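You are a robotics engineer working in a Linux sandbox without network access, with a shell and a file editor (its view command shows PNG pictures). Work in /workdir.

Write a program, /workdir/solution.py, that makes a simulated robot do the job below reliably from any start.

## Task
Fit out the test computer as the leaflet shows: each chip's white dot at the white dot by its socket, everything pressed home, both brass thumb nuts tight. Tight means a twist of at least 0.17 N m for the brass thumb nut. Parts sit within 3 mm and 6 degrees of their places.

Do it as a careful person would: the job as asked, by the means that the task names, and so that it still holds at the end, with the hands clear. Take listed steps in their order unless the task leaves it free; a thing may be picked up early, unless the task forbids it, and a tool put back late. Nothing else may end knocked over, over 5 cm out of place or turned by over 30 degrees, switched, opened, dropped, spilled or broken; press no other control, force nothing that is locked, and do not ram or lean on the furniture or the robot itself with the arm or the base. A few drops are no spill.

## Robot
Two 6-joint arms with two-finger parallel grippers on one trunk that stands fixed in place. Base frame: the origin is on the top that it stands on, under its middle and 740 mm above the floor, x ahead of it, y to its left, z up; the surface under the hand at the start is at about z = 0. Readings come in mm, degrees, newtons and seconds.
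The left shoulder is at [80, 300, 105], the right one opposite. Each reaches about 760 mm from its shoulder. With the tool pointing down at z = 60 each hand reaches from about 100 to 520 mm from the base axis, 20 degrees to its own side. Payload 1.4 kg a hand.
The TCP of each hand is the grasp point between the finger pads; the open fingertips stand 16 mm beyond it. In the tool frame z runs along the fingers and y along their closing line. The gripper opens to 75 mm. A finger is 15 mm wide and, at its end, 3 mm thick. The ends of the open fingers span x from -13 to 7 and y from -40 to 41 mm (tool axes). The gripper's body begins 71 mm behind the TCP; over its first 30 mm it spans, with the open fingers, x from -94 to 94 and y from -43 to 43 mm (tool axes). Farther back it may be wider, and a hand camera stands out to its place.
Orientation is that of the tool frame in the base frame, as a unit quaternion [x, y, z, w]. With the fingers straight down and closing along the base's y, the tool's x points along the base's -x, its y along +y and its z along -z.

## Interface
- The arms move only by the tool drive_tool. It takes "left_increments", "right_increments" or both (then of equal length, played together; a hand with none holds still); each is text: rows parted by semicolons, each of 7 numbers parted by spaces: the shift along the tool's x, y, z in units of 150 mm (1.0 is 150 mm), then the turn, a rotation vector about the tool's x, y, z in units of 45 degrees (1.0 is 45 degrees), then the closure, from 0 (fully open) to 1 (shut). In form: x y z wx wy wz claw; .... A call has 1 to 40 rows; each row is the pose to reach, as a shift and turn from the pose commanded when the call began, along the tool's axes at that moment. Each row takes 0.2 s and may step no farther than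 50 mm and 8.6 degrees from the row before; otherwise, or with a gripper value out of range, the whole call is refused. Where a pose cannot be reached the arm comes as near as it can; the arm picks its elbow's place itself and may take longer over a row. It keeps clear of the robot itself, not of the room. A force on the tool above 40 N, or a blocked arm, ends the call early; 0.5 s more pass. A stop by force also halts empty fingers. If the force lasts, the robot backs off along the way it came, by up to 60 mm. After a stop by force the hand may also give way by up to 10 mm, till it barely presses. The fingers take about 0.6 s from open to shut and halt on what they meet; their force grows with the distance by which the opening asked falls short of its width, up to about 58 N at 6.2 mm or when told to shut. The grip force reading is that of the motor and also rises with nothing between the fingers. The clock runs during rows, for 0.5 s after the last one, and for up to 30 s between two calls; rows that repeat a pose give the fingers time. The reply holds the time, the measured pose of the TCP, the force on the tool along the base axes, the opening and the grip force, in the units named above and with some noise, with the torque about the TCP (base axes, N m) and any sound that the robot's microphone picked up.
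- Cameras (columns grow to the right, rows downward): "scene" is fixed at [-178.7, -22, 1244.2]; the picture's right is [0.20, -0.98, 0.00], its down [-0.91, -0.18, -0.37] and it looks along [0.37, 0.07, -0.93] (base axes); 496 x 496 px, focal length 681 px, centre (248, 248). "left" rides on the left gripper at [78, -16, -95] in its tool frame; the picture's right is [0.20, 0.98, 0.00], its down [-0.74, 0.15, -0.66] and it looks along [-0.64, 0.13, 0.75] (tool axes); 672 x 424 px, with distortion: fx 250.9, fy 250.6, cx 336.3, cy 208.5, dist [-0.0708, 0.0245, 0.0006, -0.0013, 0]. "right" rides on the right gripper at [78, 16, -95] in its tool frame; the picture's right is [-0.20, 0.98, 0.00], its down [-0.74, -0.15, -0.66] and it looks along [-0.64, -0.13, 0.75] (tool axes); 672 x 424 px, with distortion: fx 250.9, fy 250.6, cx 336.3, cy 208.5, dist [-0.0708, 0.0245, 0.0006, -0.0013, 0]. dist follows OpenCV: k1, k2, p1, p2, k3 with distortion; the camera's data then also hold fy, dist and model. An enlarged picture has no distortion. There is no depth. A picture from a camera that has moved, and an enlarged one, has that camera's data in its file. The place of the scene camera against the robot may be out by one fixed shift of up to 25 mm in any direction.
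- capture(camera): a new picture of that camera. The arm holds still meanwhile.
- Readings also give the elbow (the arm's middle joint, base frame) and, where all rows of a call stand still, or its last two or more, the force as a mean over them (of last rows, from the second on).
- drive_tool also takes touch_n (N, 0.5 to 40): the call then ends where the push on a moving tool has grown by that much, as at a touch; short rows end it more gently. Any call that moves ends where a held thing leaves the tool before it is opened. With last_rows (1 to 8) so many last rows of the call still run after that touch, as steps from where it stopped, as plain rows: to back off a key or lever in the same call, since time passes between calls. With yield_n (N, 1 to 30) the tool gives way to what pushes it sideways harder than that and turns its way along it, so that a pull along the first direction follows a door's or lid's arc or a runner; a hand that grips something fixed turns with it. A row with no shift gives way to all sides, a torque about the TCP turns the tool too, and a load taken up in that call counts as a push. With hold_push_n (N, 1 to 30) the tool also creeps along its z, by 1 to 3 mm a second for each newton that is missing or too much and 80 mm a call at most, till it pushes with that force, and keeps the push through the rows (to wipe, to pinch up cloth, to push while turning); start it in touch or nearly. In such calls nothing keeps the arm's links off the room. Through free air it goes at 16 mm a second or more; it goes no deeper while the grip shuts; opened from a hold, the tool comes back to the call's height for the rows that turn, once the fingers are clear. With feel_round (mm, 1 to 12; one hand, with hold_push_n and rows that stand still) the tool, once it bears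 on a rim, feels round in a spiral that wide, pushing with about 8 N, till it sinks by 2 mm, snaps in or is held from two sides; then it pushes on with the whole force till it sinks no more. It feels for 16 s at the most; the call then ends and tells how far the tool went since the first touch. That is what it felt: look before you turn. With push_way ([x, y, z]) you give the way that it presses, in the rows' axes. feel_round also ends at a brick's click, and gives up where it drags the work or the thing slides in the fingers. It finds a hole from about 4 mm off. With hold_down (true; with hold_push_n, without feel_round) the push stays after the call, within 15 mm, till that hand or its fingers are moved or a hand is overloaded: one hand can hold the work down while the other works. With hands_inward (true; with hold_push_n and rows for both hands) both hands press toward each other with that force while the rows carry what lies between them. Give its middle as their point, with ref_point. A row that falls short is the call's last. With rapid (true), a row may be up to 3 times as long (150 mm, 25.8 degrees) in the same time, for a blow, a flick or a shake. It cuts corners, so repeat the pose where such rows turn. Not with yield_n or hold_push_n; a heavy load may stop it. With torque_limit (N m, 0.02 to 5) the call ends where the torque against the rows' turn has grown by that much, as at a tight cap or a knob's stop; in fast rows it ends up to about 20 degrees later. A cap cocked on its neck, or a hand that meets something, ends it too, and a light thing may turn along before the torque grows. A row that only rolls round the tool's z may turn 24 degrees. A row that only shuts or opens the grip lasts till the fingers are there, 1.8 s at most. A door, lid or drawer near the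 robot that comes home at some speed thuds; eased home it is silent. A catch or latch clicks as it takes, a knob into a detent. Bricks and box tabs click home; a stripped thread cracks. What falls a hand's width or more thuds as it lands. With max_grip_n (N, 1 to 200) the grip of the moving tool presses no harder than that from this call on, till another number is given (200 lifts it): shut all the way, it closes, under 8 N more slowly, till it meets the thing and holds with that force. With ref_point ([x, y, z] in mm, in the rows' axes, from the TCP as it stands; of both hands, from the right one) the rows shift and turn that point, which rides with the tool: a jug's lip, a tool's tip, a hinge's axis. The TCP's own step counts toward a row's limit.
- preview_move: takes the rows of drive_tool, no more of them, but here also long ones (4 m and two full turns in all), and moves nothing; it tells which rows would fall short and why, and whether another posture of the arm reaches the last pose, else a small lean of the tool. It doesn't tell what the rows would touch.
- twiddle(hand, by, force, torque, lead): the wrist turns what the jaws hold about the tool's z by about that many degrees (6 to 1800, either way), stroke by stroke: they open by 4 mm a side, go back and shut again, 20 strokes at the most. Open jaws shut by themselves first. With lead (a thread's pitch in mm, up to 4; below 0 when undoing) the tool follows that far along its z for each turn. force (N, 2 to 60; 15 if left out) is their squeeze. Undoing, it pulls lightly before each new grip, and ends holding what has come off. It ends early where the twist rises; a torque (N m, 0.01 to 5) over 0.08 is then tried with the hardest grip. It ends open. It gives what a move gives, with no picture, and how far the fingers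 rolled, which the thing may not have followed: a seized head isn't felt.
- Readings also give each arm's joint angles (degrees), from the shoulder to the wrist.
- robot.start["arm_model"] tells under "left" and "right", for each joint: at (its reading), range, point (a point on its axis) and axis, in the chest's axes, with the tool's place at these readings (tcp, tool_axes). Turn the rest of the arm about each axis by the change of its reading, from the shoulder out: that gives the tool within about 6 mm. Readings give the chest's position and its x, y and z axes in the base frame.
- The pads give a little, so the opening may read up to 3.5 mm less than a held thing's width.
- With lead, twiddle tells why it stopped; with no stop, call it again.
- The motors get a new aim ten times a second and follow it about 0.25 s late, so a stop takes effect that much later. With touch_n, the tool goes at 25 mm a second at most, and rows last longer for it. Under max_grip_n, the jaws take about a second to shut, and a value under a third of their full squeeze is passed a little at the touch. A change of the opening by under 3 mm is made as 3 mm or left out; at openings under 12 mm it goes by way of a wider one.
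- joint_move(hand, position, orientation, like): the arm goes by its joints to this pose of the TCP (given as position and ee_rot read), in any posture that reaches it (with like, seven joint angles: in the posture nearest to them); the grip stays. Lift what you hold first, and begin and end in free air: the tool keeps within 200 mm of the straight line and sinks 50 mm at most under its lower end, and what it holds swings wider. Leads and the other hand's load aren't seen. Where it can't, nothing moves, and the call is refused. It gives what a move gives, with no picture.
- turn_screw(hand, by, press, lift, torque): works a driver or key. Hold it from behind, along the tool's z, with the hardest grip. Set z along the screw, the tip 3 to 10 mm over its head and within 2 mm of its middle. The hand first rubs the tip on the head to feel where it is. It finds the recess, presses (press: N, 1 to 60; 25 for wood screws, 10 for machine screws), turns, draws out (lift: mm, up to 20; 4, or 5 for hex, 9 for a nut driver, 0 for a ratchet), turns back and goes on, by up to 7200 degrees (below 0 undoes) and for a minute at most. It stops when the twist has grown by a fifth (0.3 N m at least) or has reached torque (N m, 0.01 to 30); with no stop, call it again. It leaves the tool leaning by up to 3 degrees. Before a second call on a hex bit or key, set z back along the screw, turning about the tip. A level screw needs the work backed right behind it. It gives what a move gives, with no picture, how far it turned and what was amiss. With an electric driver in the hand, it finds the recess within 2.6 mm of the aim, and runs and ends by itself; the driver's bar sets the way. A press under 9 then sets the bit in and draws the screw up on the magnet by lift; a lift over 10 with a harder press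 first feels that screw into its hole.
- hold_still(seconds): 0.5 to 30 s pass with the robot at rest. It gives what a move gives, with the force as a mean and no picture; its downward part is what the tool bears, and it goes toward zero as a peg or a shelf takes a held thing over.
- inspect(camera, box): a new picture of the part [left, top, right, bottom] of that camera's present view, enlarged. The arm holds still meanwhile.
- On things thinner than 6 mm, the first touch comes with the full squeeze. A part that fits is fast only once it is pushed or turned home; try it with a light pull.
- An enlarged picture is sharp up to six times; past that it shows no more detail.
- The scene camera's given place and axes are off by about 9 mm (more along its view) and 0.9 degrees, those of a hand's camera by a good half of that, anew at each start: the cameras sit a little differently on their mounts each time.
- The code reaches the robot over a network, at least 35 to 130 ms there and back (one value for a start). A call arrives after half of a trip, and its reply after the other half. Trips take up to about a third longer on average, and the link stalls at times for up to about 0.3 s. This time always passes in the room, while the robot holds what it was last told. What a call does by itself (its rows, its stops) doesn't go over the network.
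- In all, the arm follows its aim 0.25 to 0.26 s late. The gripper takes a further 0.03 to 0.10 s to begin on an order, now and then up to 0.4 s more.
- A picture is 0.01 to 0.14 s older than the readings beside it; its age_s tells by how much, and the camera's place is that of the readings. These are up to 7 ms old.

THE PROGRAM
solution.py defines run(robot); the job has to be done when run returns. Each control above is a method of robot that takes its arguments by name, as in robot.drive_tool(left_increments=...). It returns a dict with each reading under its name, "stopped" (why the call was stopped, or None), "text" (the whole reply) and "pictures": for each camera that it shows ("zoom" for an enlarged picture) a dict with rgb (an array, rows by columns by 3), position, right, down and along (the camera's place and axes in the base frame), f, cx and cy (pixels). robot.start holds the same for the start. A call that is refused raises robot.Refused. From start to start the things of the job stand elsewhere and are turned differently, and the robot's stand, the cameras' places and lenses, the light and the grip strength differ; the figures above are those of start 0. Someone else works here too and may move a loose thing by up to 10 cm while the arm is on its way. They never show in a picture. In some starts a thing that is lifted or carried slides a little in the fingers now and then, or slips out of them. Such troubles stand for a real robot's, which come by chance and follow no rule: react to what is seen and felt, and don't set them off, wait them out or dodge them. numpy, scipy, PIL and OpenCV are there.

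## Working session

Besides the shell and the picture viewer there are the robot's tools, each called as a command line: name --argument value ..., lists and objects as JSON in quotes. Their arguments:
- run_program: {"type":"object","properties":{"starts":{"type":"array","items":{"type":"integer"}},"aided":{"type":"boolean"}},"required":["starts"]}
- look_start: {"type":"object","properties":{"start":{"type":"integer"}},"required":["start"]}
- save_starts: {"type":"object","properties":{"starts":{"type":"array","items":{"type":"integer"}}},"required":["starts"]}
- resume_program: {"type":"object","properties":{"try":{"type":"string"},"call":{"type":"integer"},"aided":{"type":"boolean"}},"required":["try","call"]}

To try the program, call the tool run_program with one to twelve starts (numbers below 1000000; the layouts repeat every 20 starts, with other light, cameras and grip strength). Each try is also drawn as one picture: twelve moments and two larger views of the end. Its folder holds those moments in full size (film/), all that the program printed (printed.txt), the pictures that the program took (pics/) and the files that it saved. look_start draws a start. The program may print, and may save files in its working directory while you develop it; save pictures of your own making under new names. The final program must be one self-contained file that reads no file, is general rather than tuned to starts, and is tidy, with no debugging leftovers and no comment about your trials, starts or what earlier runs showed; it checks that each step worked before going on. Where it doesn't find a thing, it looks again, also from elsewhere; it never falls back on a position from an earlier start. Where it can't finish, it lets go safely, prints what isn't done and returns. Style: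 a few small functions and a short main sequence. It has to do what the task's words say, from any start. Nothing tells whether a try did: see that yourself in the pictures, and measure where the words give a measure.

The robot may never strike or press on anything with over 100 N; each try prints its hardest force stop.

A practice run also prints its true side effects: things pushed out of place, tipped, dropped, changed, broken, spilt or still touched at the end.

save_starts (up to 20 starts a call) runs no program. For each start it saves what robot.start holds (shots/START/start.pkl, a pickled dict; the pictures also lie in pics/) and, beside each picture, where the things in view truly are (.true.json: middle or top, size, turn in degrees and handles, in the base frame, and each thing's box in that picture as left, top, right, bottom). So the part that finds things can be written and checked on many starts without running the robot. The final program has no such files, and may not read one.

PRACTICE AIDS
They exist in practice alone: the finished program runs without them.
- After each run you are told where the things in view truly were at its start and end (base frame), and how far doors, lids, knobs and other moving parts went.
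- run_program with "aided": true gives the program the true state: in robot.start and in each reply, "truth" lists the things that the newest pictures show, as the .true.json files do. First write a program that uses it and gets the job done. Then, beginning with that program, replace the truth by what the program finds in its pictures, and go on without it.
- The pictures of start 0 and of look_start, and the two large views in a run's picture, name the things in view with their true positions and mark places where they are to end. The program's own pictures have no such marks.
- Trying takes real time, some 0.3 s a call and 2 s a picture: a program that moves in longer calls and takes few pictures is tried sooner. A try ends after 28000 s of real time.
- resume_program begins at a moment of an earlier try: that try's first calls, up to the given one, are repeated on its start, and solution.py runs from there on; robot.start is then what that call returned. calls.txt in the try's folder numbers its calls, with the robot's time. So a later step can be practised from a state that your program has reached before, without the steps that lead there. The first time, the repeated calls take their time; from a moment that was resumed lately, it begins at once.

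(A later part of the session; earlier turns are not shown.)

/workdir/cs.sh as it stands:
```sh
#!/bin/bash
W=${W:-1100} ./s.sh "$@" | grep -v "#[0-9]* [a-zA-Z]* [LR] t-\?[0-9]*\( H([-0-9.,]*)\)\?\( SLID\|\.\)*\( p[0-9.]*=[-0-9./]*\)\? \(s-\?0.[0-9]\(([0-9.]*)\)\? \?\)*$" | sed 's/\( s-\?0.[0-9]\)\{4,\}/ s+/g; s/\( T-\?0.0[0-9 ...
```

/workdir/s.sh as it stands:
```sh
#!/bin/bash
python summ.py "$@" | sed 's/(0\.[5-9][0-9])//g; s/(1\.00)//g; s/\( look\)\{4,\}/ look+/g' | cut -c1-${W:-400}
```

run_program --starts '[104,105,106,107,108,109,110,111,112,113,114,115]' --aided true

```text
start 104: the program ran to its end; ended at 2337 s after 1093 calls; force stops 0; side effects: none; picture: runs/075_start104/film.png
truly, at the start (base frame, mm): card clamp bar middle [463.0, 92.0, 4.0], turned 8.0 degrees; processor chip middle [235.0, 256.0, 16.0], turned -101.0 degrees; video chip middle [331.0, 280.0, 16.0], turned 79.0 degrees; test rom chip middle [249.0, 329.0, 16.0], turned 79.0 degrees; test rom chip middle [292.0, 314.0, 16.0], turned -101.0 degrees; clock chip middle [279.0, 247.0, 18.0], turned -101.0 degrees; heat sink middle [532.0, 330.0, 6.0], turned -73.0 degrees; blade fuse middle [467.0, 247.0, 3.0], turned 121.0 degrees; blade fuse middle [155.0, 254.0, 3.0], turned -51.0 degrees; memory module middle [189.0, -211.0, 20.0], turned -85.0 degrees; memory module middle [217.0, -209.0, 20.0], turned -85.0 degrees; memory module middle [245.0, -207.0, 20.0], turned -85.0 degrees; memory module middle [273.0, -204.0, 20.0], turned -85.0 degrees; blue plug-in card middle [342.0, -199.0, 41.0], turned -85.0 degrees; yellow plug-in card middle [376.0, -196.0, 41.0], turned -85.0 degrees; red plug-in card middle [308.0, -201.0, 41.0], turned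 -85.0 degrees
truly, at the end (base frame, mm): card clamp bar middle [362.0, 85.0, 90.0], turned 90.0 degrees; processor chip middle [277.0, 118.0, 20.0], turned -90.0 degrees; video chip middle [277.0, 46.0, 20.0], turned -90.0 degrees; test rom chip middle [277.0, -16.0, 20.0], turned -90.0 degrees; test rom chip middle [277.0, -67.0, 20.0], turned -90.0 degrees; clock chip middle [237.0, 122.0, 23.0], turned -90.0 degrees; heat sink middle [277.0, 46.0, 29.0], turned -90.0 degrees; blade fuse middle [239.0, 56.0, 27.0], turned 90.0 degrees; blade fuse middle [239.0, 14.0, 27.0], turned -90.0 degrees; memory module middle [328.0, -38.0, 29.0], turned -90.0 degrees; memory module middle [352.0, -38.0, 29.0], turned -90.0 degrees; memory module middle [376.0, -38.0, 29.0], turned -90.0 degrees; memory module middle [400.0, -38.0, 29.0], turned -90.0 degrees; blue plug-in card middle [334.0, 85.0, 52.0], turned -90.0 degrees; yellow plug-in card middle [360.0, 85.0, 52.0], turned -90.0 degrees; red plug-in card middle [386.0, 85.0, 52.0], turned -90.0 degrees
steps done 18
calls 1093 robot s 2337 real 1589 (in calls 1144) cpu 176

start 105: the program ran to its end; ended at 2583 s after 1258 calls; force stops 0; side effects: none; picture: runs/075_start105/film.png
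truly, at the start (base frame, mm): card clamp bar middle [464.0, 65.0, 4.0], turned -12.0 degrees; processor chip middle [233.0, 273.0, 16.0], turned -97.0 degrees; video chip middle [328.0, 302.0, 16.0], turned 83.0 degrees; test rom chip middle [243.0, 346.0, 16.0], turned 83.0 degrees; test rom chip middle [287.0, 334.0, 16.0], turned -97.0 degrees; clock chip middle [278.0, 266.0, 18.0], turned -97.0 degrees; heat sink middle [487.0, 285.0, 6.0], turned -128.0 degrees; blade fuse middle [489.0, 213.0, 3.0], turned 84.0 degrees; blade fuse middle [86.0, 84.0, 3.0], turned 151.0 degrees; memory module middle [269.0, -258.0, 20.0], turned -74.0 degrees; memory module middle [295.0, -251.0, 20.0], turned -74.0 degrees; memory module middle [322.0, -243.0, 20.0], turned -74.0 degrees; memory module middle [349.0, -235.0, 20.0], turned -74.0 degrees; blue plug-in card middle [416.0, -216.0, 41.0], turned -74.0 degrees; yellow plug-in card middle [449.0, -206.0, 41.0], turned -74.0 degrees; red plug-in card middle [384.0, -225.0, 41.0], turned -74.0 degrees
truly, at the end (base frame, mm): card clamp bar middle [361.0, 85.0, 90.0], turned 90.0 degrees; processor chip middle [277.0, 118.0, 20.0], turned -90.0 degrees; video chip middle [277.0, 46.0, 20.0], turned -90.0 degrees; test rom chip middle [277.0, -67.0, 20.0], turned -90.0 degrees; test rom chip middle [277.0, -16.0, 20.0], turned -90.0 degrees; clock chip middle [237.0, 122.0, 23.0], turned -90.0 degrees; heat sink middle [277.0, 46.0, 29.0], turned 90.0 degrees; blade fuse middle [239.0, 14.0, 27.0], turned 90.0 degrees; blade fuse middle [239.0, 56.0, 27.0], turned -90.0 degrees; memory module middle [328.0, -37.0, 29.0], turned -90.0 degrees; memory module middle [352.0, -37.0, 29.0], turned -90.0 degrees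; memory module middle [376.0, -38.0, 29.0], turned -90.0 degrees; memory module middle [400.0, -37.0, 29.0], turned -90.0 degrees; blue plug-in card middle [334.0, 85.0, 52.0], turned -90.0 degrees; yellow plug-in card middle [360.0, 85.0, 52.0], turned -90.0 degrees; red plug-in card middle [386.0, 85.0, 52.0], turned -90.0 degrees
steps done 18
calls 1258 robot s 2583 real 1664 (in calls 1218) cpu 185

start 106: the program ran to its end; ended at 2328 s after 1187 calls; force stops 0; side effects: none; picture: runs/075_start106/film.png
truly, at the start (base frame, mm): card clamp bar middle [451.0, 63.0, 4.0], turned 2.0 degrees; processor chip middle [203.0, 226.0, 16.0], turned -93.0 degrees; video chip middle [295.0, 262.0, 16.0], turned 87.0 degrees; test rom chip middle [207.0, 300.0, 16.0], turned 87.0 degrees; test rom chip middle [251.0, 290.0, 16.0], turned -93.0 degrees; clock chip middle [248.0, 222.0, 18.0], turned -93.0 degrees; heat sink middle [459.0, 330.0, 6.0], turned 49.0 degrees; blade fuse middle [147.0, 27.0, 3.0], turned 143.0 degrees; blade fuse middle [151.0, 112.0, 3.0], turned 65.0 degrees; memory module middle [146.0, -208.0, 20.0], turned -89.0 degrees; memory module middle [174.0, -208.0, 20.0], turned -89.0 degrees; memory module middle [202.0, -208.0, 20.0], turned -89.0 degrees; memory module middle [230.0, -208.0, 20.0], turned -89.0 degrees; blue plug-in card middle [300.0, -207.0, 41.0], turned -89.0 degrees; yellow plug-in card middle [334.0, -207.0, 41.0], turned -89.0 degrees; red plug-in card middle [266.0, -207.0, 41.0], turned -89.0 degrees
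truly, at the end (base frame, mm): card clamp bar middle [361.0, 85.0, 90.0], turned 90.0 degrees; processor chip middle [277.0, 118.0, 20.0], turned -90.0 degrees; video chip middle [277.0, 46.0, 20.0], turned -90.0 degrees; test rom chip middle [277.0, -67.0, 20.0], turned -90.0 degrees; test rom chip middle [277.0, -16.0, 20.0], turned -90.0 degrees; clock chip middle [237.0, 122.0, 23.0], turned -89.0 degrees; heat sink middle [277.0, 46.0, 29.0], turned -90.0 degrees; blade fuse middle [239.0, 14.0, 27.0], turned 90.0 degrees; blade fuse middle [239.0, 56.0, 27.0], turned 90.0 degrees; memory module middle [328.0, -38.0, 29.0], turned -90.0 degrees; memory module middle [352.0, -37.0, 29.0], turned -90.0 degrees; memory module middle [376.0, -38.0, 29.0], turned -90.0 degrees; memory module middle [400.0, -37.0, 29.0], turned -90.0 degrees; blue plug-in card middle [334.0, 85.0, 52.0], turned -90.0 degrees; yellow plug-in card middle [360.0, 85.0, 52.0], turned -90.0 degrees; red plug-in card middle [386.0, 85.0, 52.0], turned -90.0 degrees
steps done 18
calls 1187 robot s 2328 real 1568 (in calls 1141) cpu 171

start 107: the program ran to its end; ended at 2314 s after 1148 calls; force stops 1, the hardest at 40 N; side effects: none; picture: runs/075_start107/film.png
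truly, at the start (base frame, mm): card clamp bar middle [471.0, 41.0, 4.0], turned -23.0 degrees; processor chip middle [243.0, 260.0, 16.0], turned -87.0 degrees; video chip middle [331.0, 305.0, 16.0], turned 93.0 degrees; test rom chip middle [240.0, 334.0, 16.0], turned 93.0 degrees; test rom chip middle [285.0, 329.0, 16.0], turned -87.0 degrees; clock chip middle [312.0, 244.0, 19.0], turned 154.0 degrees; heat sink middle [475.0, 259.0, 6.0], turned 94.0 degrees; blade fuse middle [180.0, 313.0, 3.0], turned -113.0 degrees; blade fuse middle [92.0, 89.0, 3.0], turned 68.0 degrees; memory module middle [202.0, -192.0, 20.0], turned -98.0 degrees; memory module middle [230.0, -195.0, 20.0], turned -98.0 degrees; memory module middle [257.0, -199.0, 20.0], turned -98.0 degrees; memory module middle [285.0, -203.0, 20.0], turned -98.0 degrees; blue plug-in card middle [354.0, -212.0, 41.0], turned -98.0 degrees; yellow plug-in card middle [388.0, -217.0, 41.0], turned -98.0 degrees; red plug-in card middle [321.0, -208.0, 41.0], turned -98.0 degrees
truly, at the end (base frame, mm): card clamp bar middle [361.0, 84.0, 90.0], turned 90.0 degrees; processor chip middle [277.0, 118.0, 20.0], turned -90.0 degrees; video chip middle [277.0, 46.0, 20.0], turned -90.0 degrees; test rom chip middle [277.0, -67.0, 20.0], turned -90.0 degrees; test rom chip middle [277.0, -16.0, 20.0], turned -90.0 degrees; clock chip middle [237.0, 122.0, 23.0], turned -90.0 degrees; heat sink middle [277.0, 46.0, 29.0], turned -90.0 degrees; blade fuse middle [239.0, 14.0, 27.0], turned -90.0 degrees; blade fuse middle [239.0, 56.0, 27.0], turned -90.0 degrees; memory module middle [328.0, -38.0, 29.0], turned -90.0 degrees; memory module middle [352.0, -38.0, 29.0], turned -90.0 degrees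; memory module middle [376.0, -38.0, 29.0], turned -90.0 degrees; memory module middle [400.0, -38.0, 29.0], turned -90.0 degrees; blue plug-in card middle [334.0, 85.0, 52.0], turned -90.0 degrees; yellow plug-in card middle [360.0, 85.0, 52.0], turned -90.0 degrees; red plug-in card middle [386.0, 85.0, 52.0], turned -90.0 degrees
steps done 18
calls 1148 robot s 2314 real 1545 (in calls 1133) cpu 163

start 108: the program ran to its end; ended at 2121 s after 1094 calls; force stops 1, the hardest at 40 N; side effects: none; picture: runs/075_start108/film.png
truly, at the start (base frame, mm): card clamp bar middle [472.0, 277.0, 4.0], turned 11.0 degrees; processor chip middle [240.0, 422.0, 16.0], turned -90.0 degrees; video chip middle [330.0, 463.0, 16.0], turned 90.0 degrees; test rom chip middle [240.0, 496.0, 16.0], turned 90.0 degrees; test rom chip middle [285.0, 489.0, 16.0], turned -90.0 degrees; clock chip middle [305.0, 407.0, 12.0], turned 106.0 degrees; heat sink middle [463.0, 471.0, 6.0], turned -91.0 degrees; blade fuse middle [328.0, 574.0, 3.0], turned -137.0 degrees; blade fuse middle [273.0, 568.0, 3.0], turned 95.0 degrees; memory module middle [218.0, -53.0, 20.0], turned -76.0 degrees; memory module middle [245.0, -46.0, 20.0], turned -76.0 degrees; memory module middle [272.0, -40.0, 20.0], turned -76.0 degrees; memory module middle [300.0, -33.0, 20.0], turned -76.0 degrees; blue plug-in card middle [367.0, -17.0, 41.0], turned -76.0 degrees; yellow plug-in card middle [400.0, -9.0, 41.0], turned -76.0 degrees; red plug-in card middle [334.0, -25.0, 41.0], turned -76.0 degrees
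truly, at the end (base frame, mm): card clamp bar middle [361.0, 285.0, 90.0], turned 90.0 degrees; processor chip middle [277.0, 318.0, 20.0], turned -90.0 degrees; video chip middle [277.0, 246.0, 20.0], turned -90.0 degrees; test rom chip middle [277.0, 184.0, 20.0], turned -90.0 degrees; test rom chip middle [277.0, 133.0, 20.0], turned -90.0 degrees; clock chip middle [237.0, 322.0, 23.0], turned -89.0 degrees; heat sink middle [277.0, 246.0, 29.0], turned -90.0 degrees; blade fuse middle [239.0, 214.0, 27.0], turned 90.0 degrees; blade fuse middle [239.0, 256.0, 27.0], turned 90.0 degrees; memory module middle [400.0, 162.0, 29.0], turned -90.0 degrees; memory module middle [376.0, 162.0, 29.0], turned -90.0 degrees; memory module middle [352.0, 162.0, 29.0], turned -90.0 degrees; memory module middle [328.0, 162.0, 29.0], turned -90.0 degrees; blue plug-in card middle [334.0, 285.0, 52.0], turned -90.0 degrees; yellow plug-in card middle [360.0, 285.0, 52.0], turned -90.0 degrees; red plug-in card middle [386.0, 285.0, 52.0], turned -90.0 degrees
steps done 18
calls 1094 robot s 2121 real 1418 (in calls 1017) cpu 151

start 109: the program ran to its end; ended at 2473 s after 1253 calls; force stops 0; side effects: none; picture: runs/075_start109/film.png
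truly, at the start (base frame, mm): card clamp bar middle [466.0, 159.0, 4.0], turned 174.0 degrees; processor chip middle [240.0, 222.0, 16.0], turned -90.0 degrees; video chip middle [330.0, 263.0, 16.0], turned 90.0 degrees; test rom chip middle [240.0, 296.0, 16.0], turned 90.0 degrees; test rom chip middle [285.0, 289.0, 16.0], turned -90.0 degrees; clock chip middle [285.0, 221.0, 18.0], turned -90.0 degrees; heat sink middle [340.0, 380.0, 6.0], turned 10.0 degrees; blade fuse middle [129.0, 319.0, 3.0], turned 87.0 degrees; blade fuse middle [363.0, 181.0, 3.0], turned -69.0 degrees; memory module middle [180.0, -194.0, 20.0], turned -102.0 degrees; memory module middle [208.0, -200.0, 20.0], turned -102.0 degrees; memory module middle [235.0, -206.0, 20.0], turned -102.0 degrees; memory module middle [262.0, -211.0, 20.0], turned -102.0 degrees; blue plug-in card middle [331.0, -225.0, 41.0], turned -102.0 degrees; yellow plug-in card middle [364.0, -232.0, 41.0], turned -102.0 degrees; red plug-in card middle [297.0, -219.0, 41.0], turned -102.0 degrees
truly, at the end (base frame, mm): card clamp bar middle [361.0, 85.0, 90.0], turned -90.0 degrees; processor chip middle [277.0, 118.0, 20.0], turned -90.0 degrees; video chip middle [277.0, 46.0, 20.0], turned -90.0 degrees; test rom chip middle [277.0, -67.0, 20.0], turned -90.0 degrees; test rom chip middle [277.0, -16.0, 20.0], turned -90.0 degrees; clock chip middle [237.0, 122.0, 23.0], turned -90.0 degrees; heat sink middle [277.0, 46.0, 29.0], turned -90.0 degrees; blade fuse middle [239.0, 56.0, 27.0], turned 90.0 degrees; blade fuse middle [239.0, 14.0, 27.0], turned -90.0 degrees; memory module middle [328.0, -37.0, 29.0], turned -90.0 degrees; memory module middle [352.0, -38.0, 29.0], turned -90.0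 degrees; memory module middle [376.0, -38.0, 29.0], turned -90.0 degrees; memory module middle [400.0, -37.0, 29.0], turned -90.0 degrees; blue plug-in card middle [334.0, 85.0, 52.0], turned -90.0 degrees; yellow plug-in card middle [360.0, 85.0, 52.0], turned -90.0 degrees; red plug-in card middle [386.0, 85.0, 52.0], turned -90.0 degrees
steps done 18
calls 1253 robot s 2473 real 1720 (in calls 1240) cpu 207

start 110: the program ran to its end; ended at 2109 s after 1083 calls; force stops 0; side effects: none; picture: runs/075_start110/film.png
truly, at the start (base frame, mm): card clamp bar middle [467.0, 375.0, 4.0], turned 6.0 degrees; processor chip middle [123.0, 545.0, 16.0], turned -96.0 degrees; video chip middle [217.0, 575.0, 16.0], turned 84.0 degrees; test rom chip middle [131.0, 618.0, 16.0], turned 84.0 degrees; test rom chip middle [175.0, 606.0, 16.0], turned -96.0 degrees; clock chip middle [168.0, 539.0, 18.0], turned -96.0 degrees; heat sink middle [132.0, 379.0, 6.0], turned 172.0 degrees; blade fuse middle [134.0, 691.0, 3.0], turned -45.0 degrees; blade fuse middle [227.0, 492.0, 4.0], turned -166.0 degrees; memory module middle [181.0, 64.0, 20.0], turned -86.0 degrees; memory module middle [209.0, 66.0, 20.0], turned -86.0 degrees; memory module middle [237.0, 68.0, 20.0], turned -86.0 degrees; memory module middle [265.0, 71.0, 20.0], turned -86.0 degrees; blue plug-in card middle [334.0, 76.0, 41.0], turned -86.0 degrees; yellow plug-in card middle [368.0, 78.0, 41.0], turned -86.0 degrees; red plug-in card middle [301.0, 73.0, 41.0], turned -86.0 degrees
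truly, at the end (base frame, mm): card clamp bar middle [362.0, 386.0, 90.0], turned -90.0 degrees; processor chip middle [277.0, 418.0, 20.0], turned -90.0 degrees; video chip middle [277.0, 346.0, 20.0], turned -90.0 degrees; test rom chip middle [277.0, 233.0, 20.0], turned -90.0 degrees; test rom chip middle [277.0, 284.0, 20.0], turned -90.0 degrees; clock chip middle [237.0, 422.0, 23.0], turned -90.0 degrees; heat sink middle [277.0, 346.0, 29.0], turned 90.0 degrees; blade fuse middle [239.0, 315.0, 27.0], turned -90.0 degrees; blade fuse middle [239.0, 356.0, 27.0], turned 90.0 degrees; memory module middle [328.0, 262.0, 29.0], turned -90.0 degrees; blue plug-in card middle [334.0, 385.0, 52.0], turned -90.0 degrees; yellow plug-in card middle [360.0, 385.0, 52.0], turned -90.0 degrees; red plug-in card middle [386.0, 385.0, 52.0], turned -90.0 degrees; brass thumb nut middle [410.0, 385.0, 101.0], turned -58.0 degrees; brass thumb nut middle [312.0, 385.0, 101.0], turned -141.0 degrees; test computer board middle [315.0, 330.0, 51.0], turned -90.0 degrees
steps done 18
calls 1083 robot s 2109 real 1457 (in calls 1051) cpu 152

start 111: the program ran to its end; ended at 2096 s after 1070 calls; force stops 0; side effects: none; picture: runs/075_start111/film.png
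truly, at the start (base frame, mm): card clamp bar middle [83.0, 100.0, 4.0], turned 127.0 degrees; processor chip middle [172.0, 376.0, 16.0], turned -83.0 degrees; video chip middle [257.0, 427.0, 16.0], turned 97.0 degrees; test rom chip middle [164.0, 449.0, 16.0], turned 97.0 degrees; test rom chip middle [209.0, 448.0, 16.0], turned -83.0 degrees; heat sink middle [413.0, 299.0, 6.0], turned -165.0 degrees; blade fuse middle [-23.0, 412.0, 3.0], turned -52.0 degrees; blade fuse middle [126.0, 233.0, 3.0], turned 89.0 degrees; memory module middle [167.0, -54.0, 20.0], turned -108.0 degrees; memory module middle [194.0, -63.0, 20.0], turned -108.0 degrees; memory module middle [221.0, -71.0, 20.0], turned -108.0 degrees; memory module middle [247.0, -80.0, 20.0], turned -108.0 degrees; blue plug-in card middle [314.0, -101.0, 41.0], turned -108.0 degrees; yellow plug-in card middle [346.0, -111.0, 41.0], turned -108.0 degrees; red plug-in card middle [281.0, -91.0, 41.0], turned -108.0 degrees; brass thumb nut middle [403.0, 111.0, 7.0], turned -23.0 degrees
truly, at the end (base frame, mm): card clamp bar middle [311.0, 235.0, 90.0], turned -90.0 degrees; processor chip middle [227.0, 268.0, 20.0], turned -90.0 degrees; test rom chip middle [227.0, 134.0, 20.0], turned -90.0 degrees; test rom chip middle [227.0, 83.0, 20.0], turned -90.0 degrees; clock chip middle [187.0, 272.0, 23.0], turned -90.0 degrees; heat sink middle [227.0, 196.0, 29.0], turned 90.0 degrees; blade fuse middle [189.0, 164.0, 27.0], turned -90.0 degrees; blade fuse middle [189.0, 206.0, 27.0], turned 90.0 degrees; memory module middle [350.0, 112.0, 29.0], turned -90.0 degrees; memory module middle [326.0, 112.0, 29.0], turned -90.0 degrees; memory module middle [302.0, 112.0, 29.0], turned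 -90.0 degrees; memory module middle [278.0, 112.0, 29.0], turned -90.0 degrees; blue plug-in card middle [284.0, 235.0, 52.0], turned -90.0 degrees; yellow plug-in card middle [310.0, 235.0, 52.0], turned -90.0 degrees; red plug-in card middle [336.0, 235.0, 52.0], turned -90.0 degrees; brass thumb nut middle [360.0, 235.0, 101.0], turned 145.0 degrees
steps done 18
calls 1070 robot s 2096 real 1466 (in calls 1021) cpu 164

start 112: the program ran to its end; ended at 2605 s after 1318 calls; force stops 0; side effects: none; picture: runs/075_start112/film.png
truly, at the start (base frame, mm): card clamp bar middle [469.0, 103.0, 4.0], turned 22.0 degrees; processor chip middle [257.0, 223.0, 16.0], turned -89.0 degrees; video chip middle [346.0, 266.0, 16.0], turned 91.0 degrees; test rom chip middle [255.0, 297.0, 16.0], turned 91.0 degrees; test rom chip middle [300.0, 291.0, 16.0], turned -89.0 degrees; clock chip middle [302.0, 223.0, 18.0], turned -89.0 degrees; heat sink middle [365.0, 380.0, 6.0], turned -166.0 degrees; blade fuse middle [395.0, 259.0, 9.0], turned 137.0 degrees; blade fuse middle [296.0, 362.0, 3.0], turned 15.0 degrees; memory module middle [228.0, -255.0, 20.0], turned -83.0 degrees; memory module middle [256.0, -251.0, 20.0], turned -83.0 degrees; memory module middle [284.0, -248.0, 20.0], turned -83.0 degrees; memory module middle [311.0, -245.0, 20.0], turned -83.0 degrees; blue plug-in card middle [381.0, -236.0, 41.0], turned -83.0 degrees; yellow plug-in card middle [414.0, -232.0, 41.0], turned -83.0 degrees; red plug-in card middle [347.0, -240.0, 41.0], turned -83.0 degrees
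truly, at the end (base frame, mm): card clamp bar middle [361.0, 86.0, 90.0], turned 90.0 degrees; processor chip middle [277.0, 118.0, 20.0], turned -90.0 degrees; video chip middle [277.0, 46.0, 20.0], turned -90.0 degrees; test rom chip middle [277.0, -67.0, 20.0], turned -89.0 degrees; test rom chip middle [277.0, -16.0, 20.0], turned -90.0 degrees; clock chip middle [237.0, 122.0, 23.0], turned -90.0 degrees; heat sink middle [277.0, 46.0, 29.0], turned 90.0 degrees; blade fuse middle [239.0, 14.0, 27.0], turned 90.0 degrees; blade fuse middle [239.0, 56.0, 27.0], turned 90.0 degrees; memory module middle [328.0, -37.0, 29.0], turned -90.0 degrees; memory module middle [352.0, -37.0, 29.0], turned -90.0 degrees; memory module middle [376.0, -37.0, 29.0], turned -90.0 degrees; memory module middle [400.0, -37.0, 29.0], turned -90.0 degrees; blue plug-in card middle [334.0, 85.0, 52.0], turned -90.0 degrees; yellow plug-in card middle [360.0, 85.0, 52.0], turned -90.0 degrees; red plug-in card middle [386.0, 85.0, 52.0], turned -90.0 degrees
steps done 18
calls 1318 robot s 2605 real 1725 (in calls 1213) cpu 221

start 113: the program ran to its end; ended at 2179 s after 1109 calls; force stops 0; side effects: none; picture: runs/075_start113/film.png
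truly, at the start (base frame, mm): card clamp bar middle [467.0, 111.0, 4.0], turned 20.0 degrees; processor chip middle [244.0, 211.0, 16.0], turned -86.0 degrees; video chip middle [331.0, 257.0, 16.0], turned 94.0 degrees; test rom chip middle [239.0, 284.0, 16.0], turned 94.0 degrees; test rom chip middle [285.0, 280.0, 16.0], turned -86.0 degrees; clock chip middle [289.0, 212.0, 18.0], turned -86.0 degrees; heat sink middle [474.0, 253.0, 6.0], turned -95.0 degrees; blade fuse middle [256.0, 391.0, 3.0], turned -31.0 degrees; blade fuse middle [164.0, 208.0, 3.0], turned -29.0 degrees; memory module middle [159.0, -190.0, 20.0], turned -86.0 degrees; memory module middle [187.0, -188.0, 20.0], turned -86.0 degrees; memory module middle [215.0, -186.0, 20.0], turned -86.0 degrees; memory module middle [242.0, -184.0, 20.0], turned -86.0 degrees; blue plug-in card middle [312.0, -179.0, 41.0], turned -86.0 degrees; yellow plug-in card middle [346.0, -177.0, 41.0], turned -86.0 degrees; red plug-in card middle [278.0, -181.0, 41.0], turned -86.0 degrees
truly, at the end (base frame, mm): card clamp bar middle [362.0, 85.0, 90.0], turned 90.0 degrees; processor chip middle [277.0, 118.0, 20.0], turned -90.0 degrees; video chip middle [277.0, 46.0, 20.0], turned -90.0 degrees; test rom chip middle [277.0, -67.0, 20.0], turned -90.0 degrees; test rom chip middle [277.0, -16.0, 20.0], turned -90.0 degrees; clock chip middle [237.0, 122.0, 23.0], turned -90.0 degrees; heat sink middle [277.0, 46.0, 29.0], turned 90.0 degrees; blade fuse middle [239.0, 14.0, 27.0], turned -90.0 degrees; blade fuse middle [239.0, 56.0, 27.0], turned -90.0 degrees; memory module middle [328.0, -38.0, 29.0], turned -90.0 degrees; memory module middle [352.0, -38.0, 29.0], turned -90.0 degrees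; memory module middle [376.0, -38.0, 29.0], turned -90.0 degrees; memory module middle [400.0, -38.0, 29.0], turned -90.0 degrees; blue plug-in card middle [334.0, 85.0, 52.0], turned -90.0 degrees; yellow plug-in card middle [360.0, 85.0, 52.0], turned -90.0 degrees; red plug-in card middle [386.0, 85.0, 52.0], turned -90.0 degrees
steps done 18
calls 1109 robot s 2179 real 1537 (in calls 1114) cpu 157

start 114: the program ran to its end; ended at 1569 s after 849 calls; force stops 0; side effects: none; picture: runs/075_start114/film.png
truly, at the start (base frame, mm): card clamp bar middle [453.0, 345.0, 4.0], turned 1.0 degrees; processor chip middle [180.0, 481.0, 16.0], turned -83.0 degrees; video chip middle [264.0, 532.0, 16.0], turned 97.0 degrees; test rom chip middle [171.0, 554.0, 16.0], turned 97.0 degrees; test rom chip middle [217.0, 553.0, 16.0], turned -83.0 degrees; clock chip middle [246.0, 465.0, 12.0], turned 102.0 degrees; heat sink middle [471.0, 219.0, 6.0], turned -169.0 degrees; blade fuse middle [479.0, 481.0, 3.0], turned 45.0 degrees; blade fuse middle [352.0, 514.0, 9.0], turned -11.0 degrees; memory module middle [121.0, 72.0, 20.0], turned -111.0 degrees; memory module middle [147.0, 62.0, 20.0], turned -111.0 degrees; memory module middle [173.0, 52.0, 20.0], turned -111.0 degrees; memory module middle [199.0, 42.0, 20.0], turned -111.0 degrees; blue plug-in card middle [264.0, 18.0, 41.0], turned -111.0 degrees; yellow plug-in card middle [296.0, 6.0, 41.0], turned -111.0 degrees; red plug-in card middle [232.0, 30.0, 41.0], turned -111.0 degrees
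truly, at the end (base frame, mm): card clamp bar middle [458.0, 345.0, 4.0], turned 6.0 degrees; processor chip middle [292.0, 330.0, 20.0], turned -73.0 degrees; test rom chip middle [346.0, 153.0, 20.0], turned -73.0 degrees; clock chip middle [252.0, 322.0, 23.0], turned -73.0 degrees; heat sink middle [501.0, 230.0, 6.0], turned -163.0 degrees; blade fuse middle [286.0, 220.0, 27.0], turned -73.0 degrees; blade fuse middle [274.0, 259.0, 26.0], turned 107.0 degrees; memory module middle [121.0, 72.0, 20.0], turned -111.0 degrees; memory module middle [147.0, 62.0, 20.0], turned -111.0 degrees; memory module middle [173.0, 52.0, 20.0], turned -111.0 degrees; memory module middle [199.0, 42.0, 20.0], turned -111.0 degrees; blue plug-in card middle [264.0, 18.0, 41.0], turned -111.0 degrees; yellow plug-in card middle [296.0, 6.0, 41.0], turned -111.0 degrees; red plug-in card middle [232.0, 30.0, 41.0], turned -111.0 degrees; brass thumb nut middle [424.0, 96.0, 7.0], turned -43.0 degrees; brass thumb nut middle [366.0, 19.0, 7.0], turned -6.0 degrees
stopped the fuse can't be fitted (no fuse is in sight)
steps done 6
calls 849 robot s 1569 real 1105 (in calls 613) cpu 194

start 115: the program ran to its end; ended at 2183 s after 1101 calls; force stops 0; side effects: none; picture: runs/075_start115/film.png
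truly, at the start (base frame, mm): card clamp bar middle [151.0, 489.0, 4.0], turned -139.0 degrees; processor chip middle [245.0, 593.0, 16.0], turned -106.0 degrees; video chip middle [343.0, 607.0, 16.0], turned 74.0 degrees; test rom chip middle [265.0, 664.0, 16.0], turned 74.0 degrees; test rom chip middle [307.0, 645.0, 16.0], turned -106.0 degrees; clock chip middle [288.0, 580.0, 18.0], turned -106.0 degrees; heat sink middle [137.0, 336.0, 6.0], turned 92.0 degrees; blade fuse middle [474.0, 453.0, 3.0], turned 146.0 degrees; blade fuse middle [415.0, 595.0, 9.0], turned 28.0 degrees; memory module middle [108.0, 87.0, 20.0], turned -95.0 degrees; memory module middle [136.0, 85.0, 20.0], turned -95.0 degrees; memory module middle [163.0, 82.0, 20.0], turned -95.0 degrees; memory module middle [191.0, 80.0, 20.0], turned -95.0 degrees; blue plug-in card middle [261.0, 74.0, 41.0], turned -95.0 degrees; yellow plug-in card middle [295.0, 71.0, 41.0], turned -95.0 degrees; red plug-in card middle [227.0, 77.0, 41.0], turned -95.0 degrees
truly, at the end (base frame, mm): card clamp bar middle [361.0, 385.0, 90.0], turned 90.0 degrees; processor chip middle [277.0, 418.0, 20.0], turned -90.0 degrees; video chip middle [277.0, 346.0, 20.0], turned -90.0 degrees; test rom chip middle [277.0, 233.0, 20.0], turned -90.0 degrees; test rom chip middle [277.0, 284.0, 20.0], turned -90.0 degrees; clock chip middle [237.0, 422.0, 23.0], turned -90.0 degrees; heat sink middle [277.0, 346.0, 29.0], turned 90.0 degrees; blade fuse middle [239.0, 314.0, 27.0], turned -90.0 degrees; blade fuse middle [239.0, 356.0, 27.0], turned -90.0 degrees; memory module middle [400.0, 262.0, 29.0], turned -90.0 degrees; blue plug-in card middle [334.0, 385.0, 52.0], turned -90.0 degrees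; yellow plug-in card middle [360.0, 385.0, 52.0], turned -90.0 degrees; red plug-in card middle [386.0, 385.0, 52.0], turned -90.0 degrees; brass thumb nut middle [410.0, 385.0, 101.0], turned -173.0 degrees; brass thumb nut middle [312.0, 385.0, 101.0], turned -53.0 degrees; test computer board middle [315.0, 330.0, 51.0], turned -90.0 degrees
steps done 18
calls 1101 robot s 2183 real 1469 (in calls 1038) cpu 161
```

```bash
cd /workdir; W=1400 ./cs.sh '075_start114'; W=330 ./cs.sh '075_*' | grep -v "thumb.*T0.[0-9]*$" | grep -v "^[0-9]* #7 heat.* s-0.[3-8]$" | cut -c1-330; grep -h REPLY runs/075*/log.txt | cut -c1-160
```

```text
== 075_start114
273 #5 fuse L t-15 H(-0.2,-5.9,1.9) stood-70 H(-1.2,-1.0,-5.2) stood-15 H(0.1,-0.2,-0.2).. p20=0.1/5.7 s0.2 L t-0 H(0.3,-0.5,0.6) SLID.... p20=0.3/5.7 s-0.0
374 #6 fuse L(relay) t10 D(1.6,0.9) L t-0 D(0.6,-0.3) H(-0.2,-0.0,0.4) stood-87 H(-1.0,-1.3,-4.7) stood-32 H(-0.8,-0.7,-3.3). SLID.... SLID. p20=11.2/0.5 <stopped in row 6 (left hand): @465> !!@466 Lost('the fuse is not where it was') NOSIGHT+
== 075_start104
94 #0 proce L t-30.... s3.4 s3.4 s0.2
275 #5 fuse L(relay) t-10 D(-2.0,-1.3) R t-0 D(1.1,1.0) H(-0.0,-0.6,-0.6) stood-87 H(-0.2,-0.6,-0.9) stood-28 H(-0.1,-0.2,-0.7).... p20=0.0/5.6 s-0.0
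360 #6 fuse L(relay) t15 D(1.1,1.8) D(0.3,1.1) L t-0 D(1.8,1.6) D(0.1,0.4) H(-0.3,-0.1,2.0) stood-85 H(-1.4,-0.8,-3.8) stood-29 H(-1.1,-0.0,-4.9) stood-5 H(-0.1,0.2,-0.2)... p20=0.8/5.6 s0.1
== 075_start105
283 #5 fuse L t-10 D(0.6,1.0) H(0.5,-0.9,-1.0) stood-98 H(0.4,1.2,-2.7) stood-41 H(0.0,-0.3,0.8) stood1 H(0.0,-0.1,-0.6).... p20=0.6/5.3 s0.1
368 #6 fuse L(relay) t-30 D(-0.9,-1.3) D(-0.1,1.3) R t-0 D(1.8,1.8) D(0.2,-0.0) H(-0.7,-0.3,-1.3) stood-88 H(-1.1,-1.9,-5.2) stood-34 !!@441 Trouble('there is no room to stand the fuse up') look look look R t-0 D(1.2,1.3) H(-0.1,-0.3,-4.5) stood-92 H(-0.9,-1.2,-3.5) stood-35 !!@496 Trouble('there is no room to stand the fuse up'
== 075_start106
93 #0 proce L t-30.. s3.1 s3.0 !!@127 Trouble('the processor is not home') L t-30... s0.1
316 #5 fuse L t-0 D(2.0,0.7) H(-0.2,-0.2,3.9) stood-71 H(0.5,-1.3,4.9) stood-16 H(2.4,-1.2,7.4) stood-7 H(0.4,-0.1,2.6)... p20=0.4/5.8 s0.6
391 #6 fuse R t-0 !!@397 Lost('the fuse is not where it was') look look look R t-0 <None@418> !!@419 Trouble('the hand met something') R(DRAG) t-0 look+ R t-0 D(2.2,2.0) D(0.3,0.2) H(-0.5,-0.4,4.5) stood-72 H(0.4,-1.4,5.1) stood-17 H(0.0,-0.2,-3.0) stood3 H(0.6,-0.2,4.3).... p20=0.5/5.1 s0.3
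== 075_start107
293 #5 fuse R t-0 D(1.9,1.8) D(0.4,0.8) H(0.1,-0.3,3.4) stood-90 H(0.3,-1.1,3.7) stood-34 H(0.5,-0.0,1.7) stood-2 H(0.1,0.0,-0.5).... p20=0.0/5.6 s0.0
383 #6 fuse L(relay) t-0 D(0.7,1.4) D(0.3,0.2) L t-0 D(1.8,1.4) D(0.6,0.7) H(-1.3,-0.1,-2.3) stood-89 H(-0.3,-0.4,-3.6) stood-33 H(-1.8,0.1,-5.2) stood-5 H(0.3,-0.5,1.9) SLID... p20=-0.9/5.7 s0.0
732 #13 yello R t-30 H(-0.7,3.5,-0.2)..... <stopped in row 33 (right hand)@772> p26=1.2/6.8 s0.1
== 075_start108
276 #5 fuse L(relay) t-38 !!@279 Lost('the fuse is not where it was') look look L(relay) t-30 D(2.3,3.3) D(0.3,0.6) L t-0 D(2.2,1.1) H(-0.3,-0.1,1.1) stood-78 H(0.7,-0.0,5.0) stood-23 H(1.6,-0.6,4.7) stood-5 H(0.0,-0.3,-0.8)... p20=0.1/5.3 s-0.1 L t-0 H(-0.2,-0.4,1.2).. p20=0.3/5.1 s-0.0
430 #6 fuse L(relay) t-38 D(2.2,3.0) D(0.2,-0.1) L t10 D(1.6,0.2) H(-0.7,-0.1,3.3) stood-80 H(0.3,-0.1,4.9) stood-25 H(-0.1,0.1,0.1).... SLID p20=0.2/5.1 s0.1
703 #12 red L t-10 H(0.5,-0.2,0.0).. <stopped in row 13 (left hand):@727> p26=0.4/6.0 s0.0
== 075_start109
289 #5 fuse L(DRAG) t4 look look L(DRAG) t5 look look L(DRAG) t15 look look L t15 D(0.9,1.2) H(-0.7,-0.9,3.6) stood-56 H(0.4,-0.3,5.3) stood-5 H(0.1,-0.2,-0.2) SLID.... p20=6.8/0.2 H(0.2,-0.9,0.9)... p24=0.5/5.2 s0.1
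425 #6 fuse L(relay) t10 R t-0 D(1.5,1.4) D(0.2,-0.4) H(-1.1,-0.2,-1.1) stood-88 H(-1.4,-3.2,-3.3) stood-32 H(-0.5,-0.3,-4.1) stood-4 H(-0.2,0.3,0.2)... p20=0.3/5.6 s-0.0
== 075_start110
247 #5 fuse L(DRAG) t12 look look L(relay) t-10 D(1.7,1.7) D(-0.2,-0.4) L t-0 D(2.3,1.5) D(0.1,0.5) H(-0.9,0.0,5.5) stood-93 H(0.7,-1.9,4.8) stood-38 H(0.5,-0.1,0.9) stood-1 H(0.1,-0.3,-1.1)... p20=-0.2/5.4 s0.2 L t-0 H(-0.0,-0.5,-0.6)... p20=0.6/5.3 s-0.1
403 #6 fuse L(relay) t-38 D(2.9,0.6) L t-0 D(1.2,-0.0) H(0.1,-0.2,0.1) stood-87 H(-0.5,-1.5,-1.6) stood-29 H(-0.0,-0.1,-0.2) SLID.. p20=0.4/5.7 s0.1
== 075_start111
260 #5 fuse L(DRAG) t0 look look L t-0 D(1.4,1.4) D(0.2,0.3) H(-0.2,-0.3,3.1) stood-71 H(0.6,-1.5,5.1) stood-16 H(1.6,1.9,3.8) stood-4 H(-0.2,-0.1,-2.9).. p20=0.2/4.8 s0.1
351 #6 fuse L(DRAG) t30 look look L t-0 <None@378> !!@379 Trouble('the hand met something') L(DRAG) t0 look look L t-0 D(2.0,2.5) D(0.6,1.6) D(-0.1,1.4) !!@422 Trouble("the fingers can't be set beside the fuse") L t-0 D(2.2,2.2) D(0.3,1.5) D(0.1,1.3) H(0.9,-0.1,0.2) stood-87 H(-0.2,-0.0,-2.1) stood-29 H(-0.1,0.0,-0.2)... SLID p2
== 075_start112
279 #5 fuse L t15 D(1.0,0.8) H(0.6,0.3,2.4) stood-54 H(-0.2,0.3,4.4) stood-4 H(-0.1,0.1,-0.6)... p20=0.5/5.8 s0.5
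342 #6 fuse L t-0 !!@354 Trouble('the fingers do not get round the fuse') L(DRAG) t-1 !!@360 Lost('the fuse is not where it was') look look L(DRAG) t7 look look L(DRAG) t5 look look L(DRAG) t-4 look look L(DRAG) t6 look look look L(DRAG) t-2 look look look !!@469 Trouble("the fuse can't be brought to its seat") L(DRAG) t-5 look 
845 #12 red R t-38 H(-0.4,1.3,-0.4)... <stopped in row 8 (right hand):@877> p26=-0.3/6.4 s-0.7
== 075_start113
277 #5 fuse L t-0 !!@282 Lost('the fuse is not where it was') look look look L t-0 D(-0.3,0.9) H(-0.1,-0.2,1.6) stood-106 H(0.1,-1.1,-2.3) stood-48 H(-1.7,0.4,-5.4) stood-5 H(0.2,-0.1,2.0)... p20=-0.3/5.4 s-0.1
381 #6 fuse L(relay) t-38 D(0.5,1.4) D(0.0,0.7) L t-0 D(-2.2,-0.5) H(-0.0,-0.2,-0.8) stood-88 H(-0.1,-1.2,-2.0) stood-30 H(-0.9,0.2,-4.0) stood-4 H(0.3,-0.0,2.4).. p20=0.2/5.4 s-0.1
== 075_start114
273 #5 fuse L t-15 H(-0.2,-5.9,1.9) stood-70 H(-1.2,-1.0,-5.2) stood-15 H(0.1,-0.2,-0.2).. p20=0.1/5.7 s0.2 L t-0 H(0.3,-0.5,0.6) SLID.... p20=0.3/5.7 s-0.0
374 #6 fuse L(relay) t10 D(1.6,0.9) L t-0 D(0.6,-0.3) H(-0.2,-0.0,0.4) stood-87 H(-1.0,-1.3,-4.7) stood-32 H(-0.8,-0.7,-3.3). SLID.... SLID. p20=11.2/0.5 <stopped in row 6 (left hand): @465> !!@466 Lost('the fuse is not where it was') NOSIGHT+ look+ !
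== 075_start115
162 #2 ROM L t-15... s3.4 s3.3 !!@211 Trouble('the ROM is not home') L t-0.. s-0.0
315 #5 fuse L(DRAG) t-2 look look L(relay) t10 L t-0 D(2.2,1.3) H(-1.5,1.9,-3.0) stood-81 H(-0.4,-0.2,-0.7) stood-21 H(1.2,-4.5,-5.6).. SLID.. p20=-7.1/7.0 s0.2 L t-0 H(-0.4,-0.7,-0.7) SLID... p20=0.6/5.7 s-0.3
442 #6 fuse L(relay) t-30 D(1.3,2.6) D(0.0,0.4) L t-0 D(1.8,1.7) D(-0.2,-0.5) H(-0.3,0.0,0.1) stood-77 H(-0.2,-0.8,-1.3) stood-19 H(0.0,0.5,1.1).. p20=-0.3/5.6 s0.2
 418    762   REPLY drive_tool {} | None | right hand out of reach, approached as far as the arm can: row 2 (row 2: the arm would meet the robot's body; short b
 772   1436   REPLY drive_tool {} | stopped in row 33 (right hand): the force on the tool passed its limit at 40 N (the readings are from after the stop); the c
 727   1287   REPLY drive_tool {} | stopped in row 13 (left hand): the force on the tool passed its limit at 40 N (the readings are from after the stop); the co
 378    692   REPLY drive_tool {} | None | left hand out of reach, approached as far as the arm can: row 5 (row 5: the arm would meet the robot's body; short by
 877   1626   REPLY drive_tool {} | stopped in row 8 (right hand): the arm was blocked; the commanded pose is now the measured one | right joints allow a turn a
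  10     23   REPLY drive_tool {} | None | left hand out of reach, approached as far as the arm can: row 18 (row 18: joint 6 at its end (1 is at the shoulder); 
 465    859   REPLY drive_tool {} | stopped in row 6 (left hand): the held thing left the tool; the commanded pose is now the measured one | left joints allow a
```

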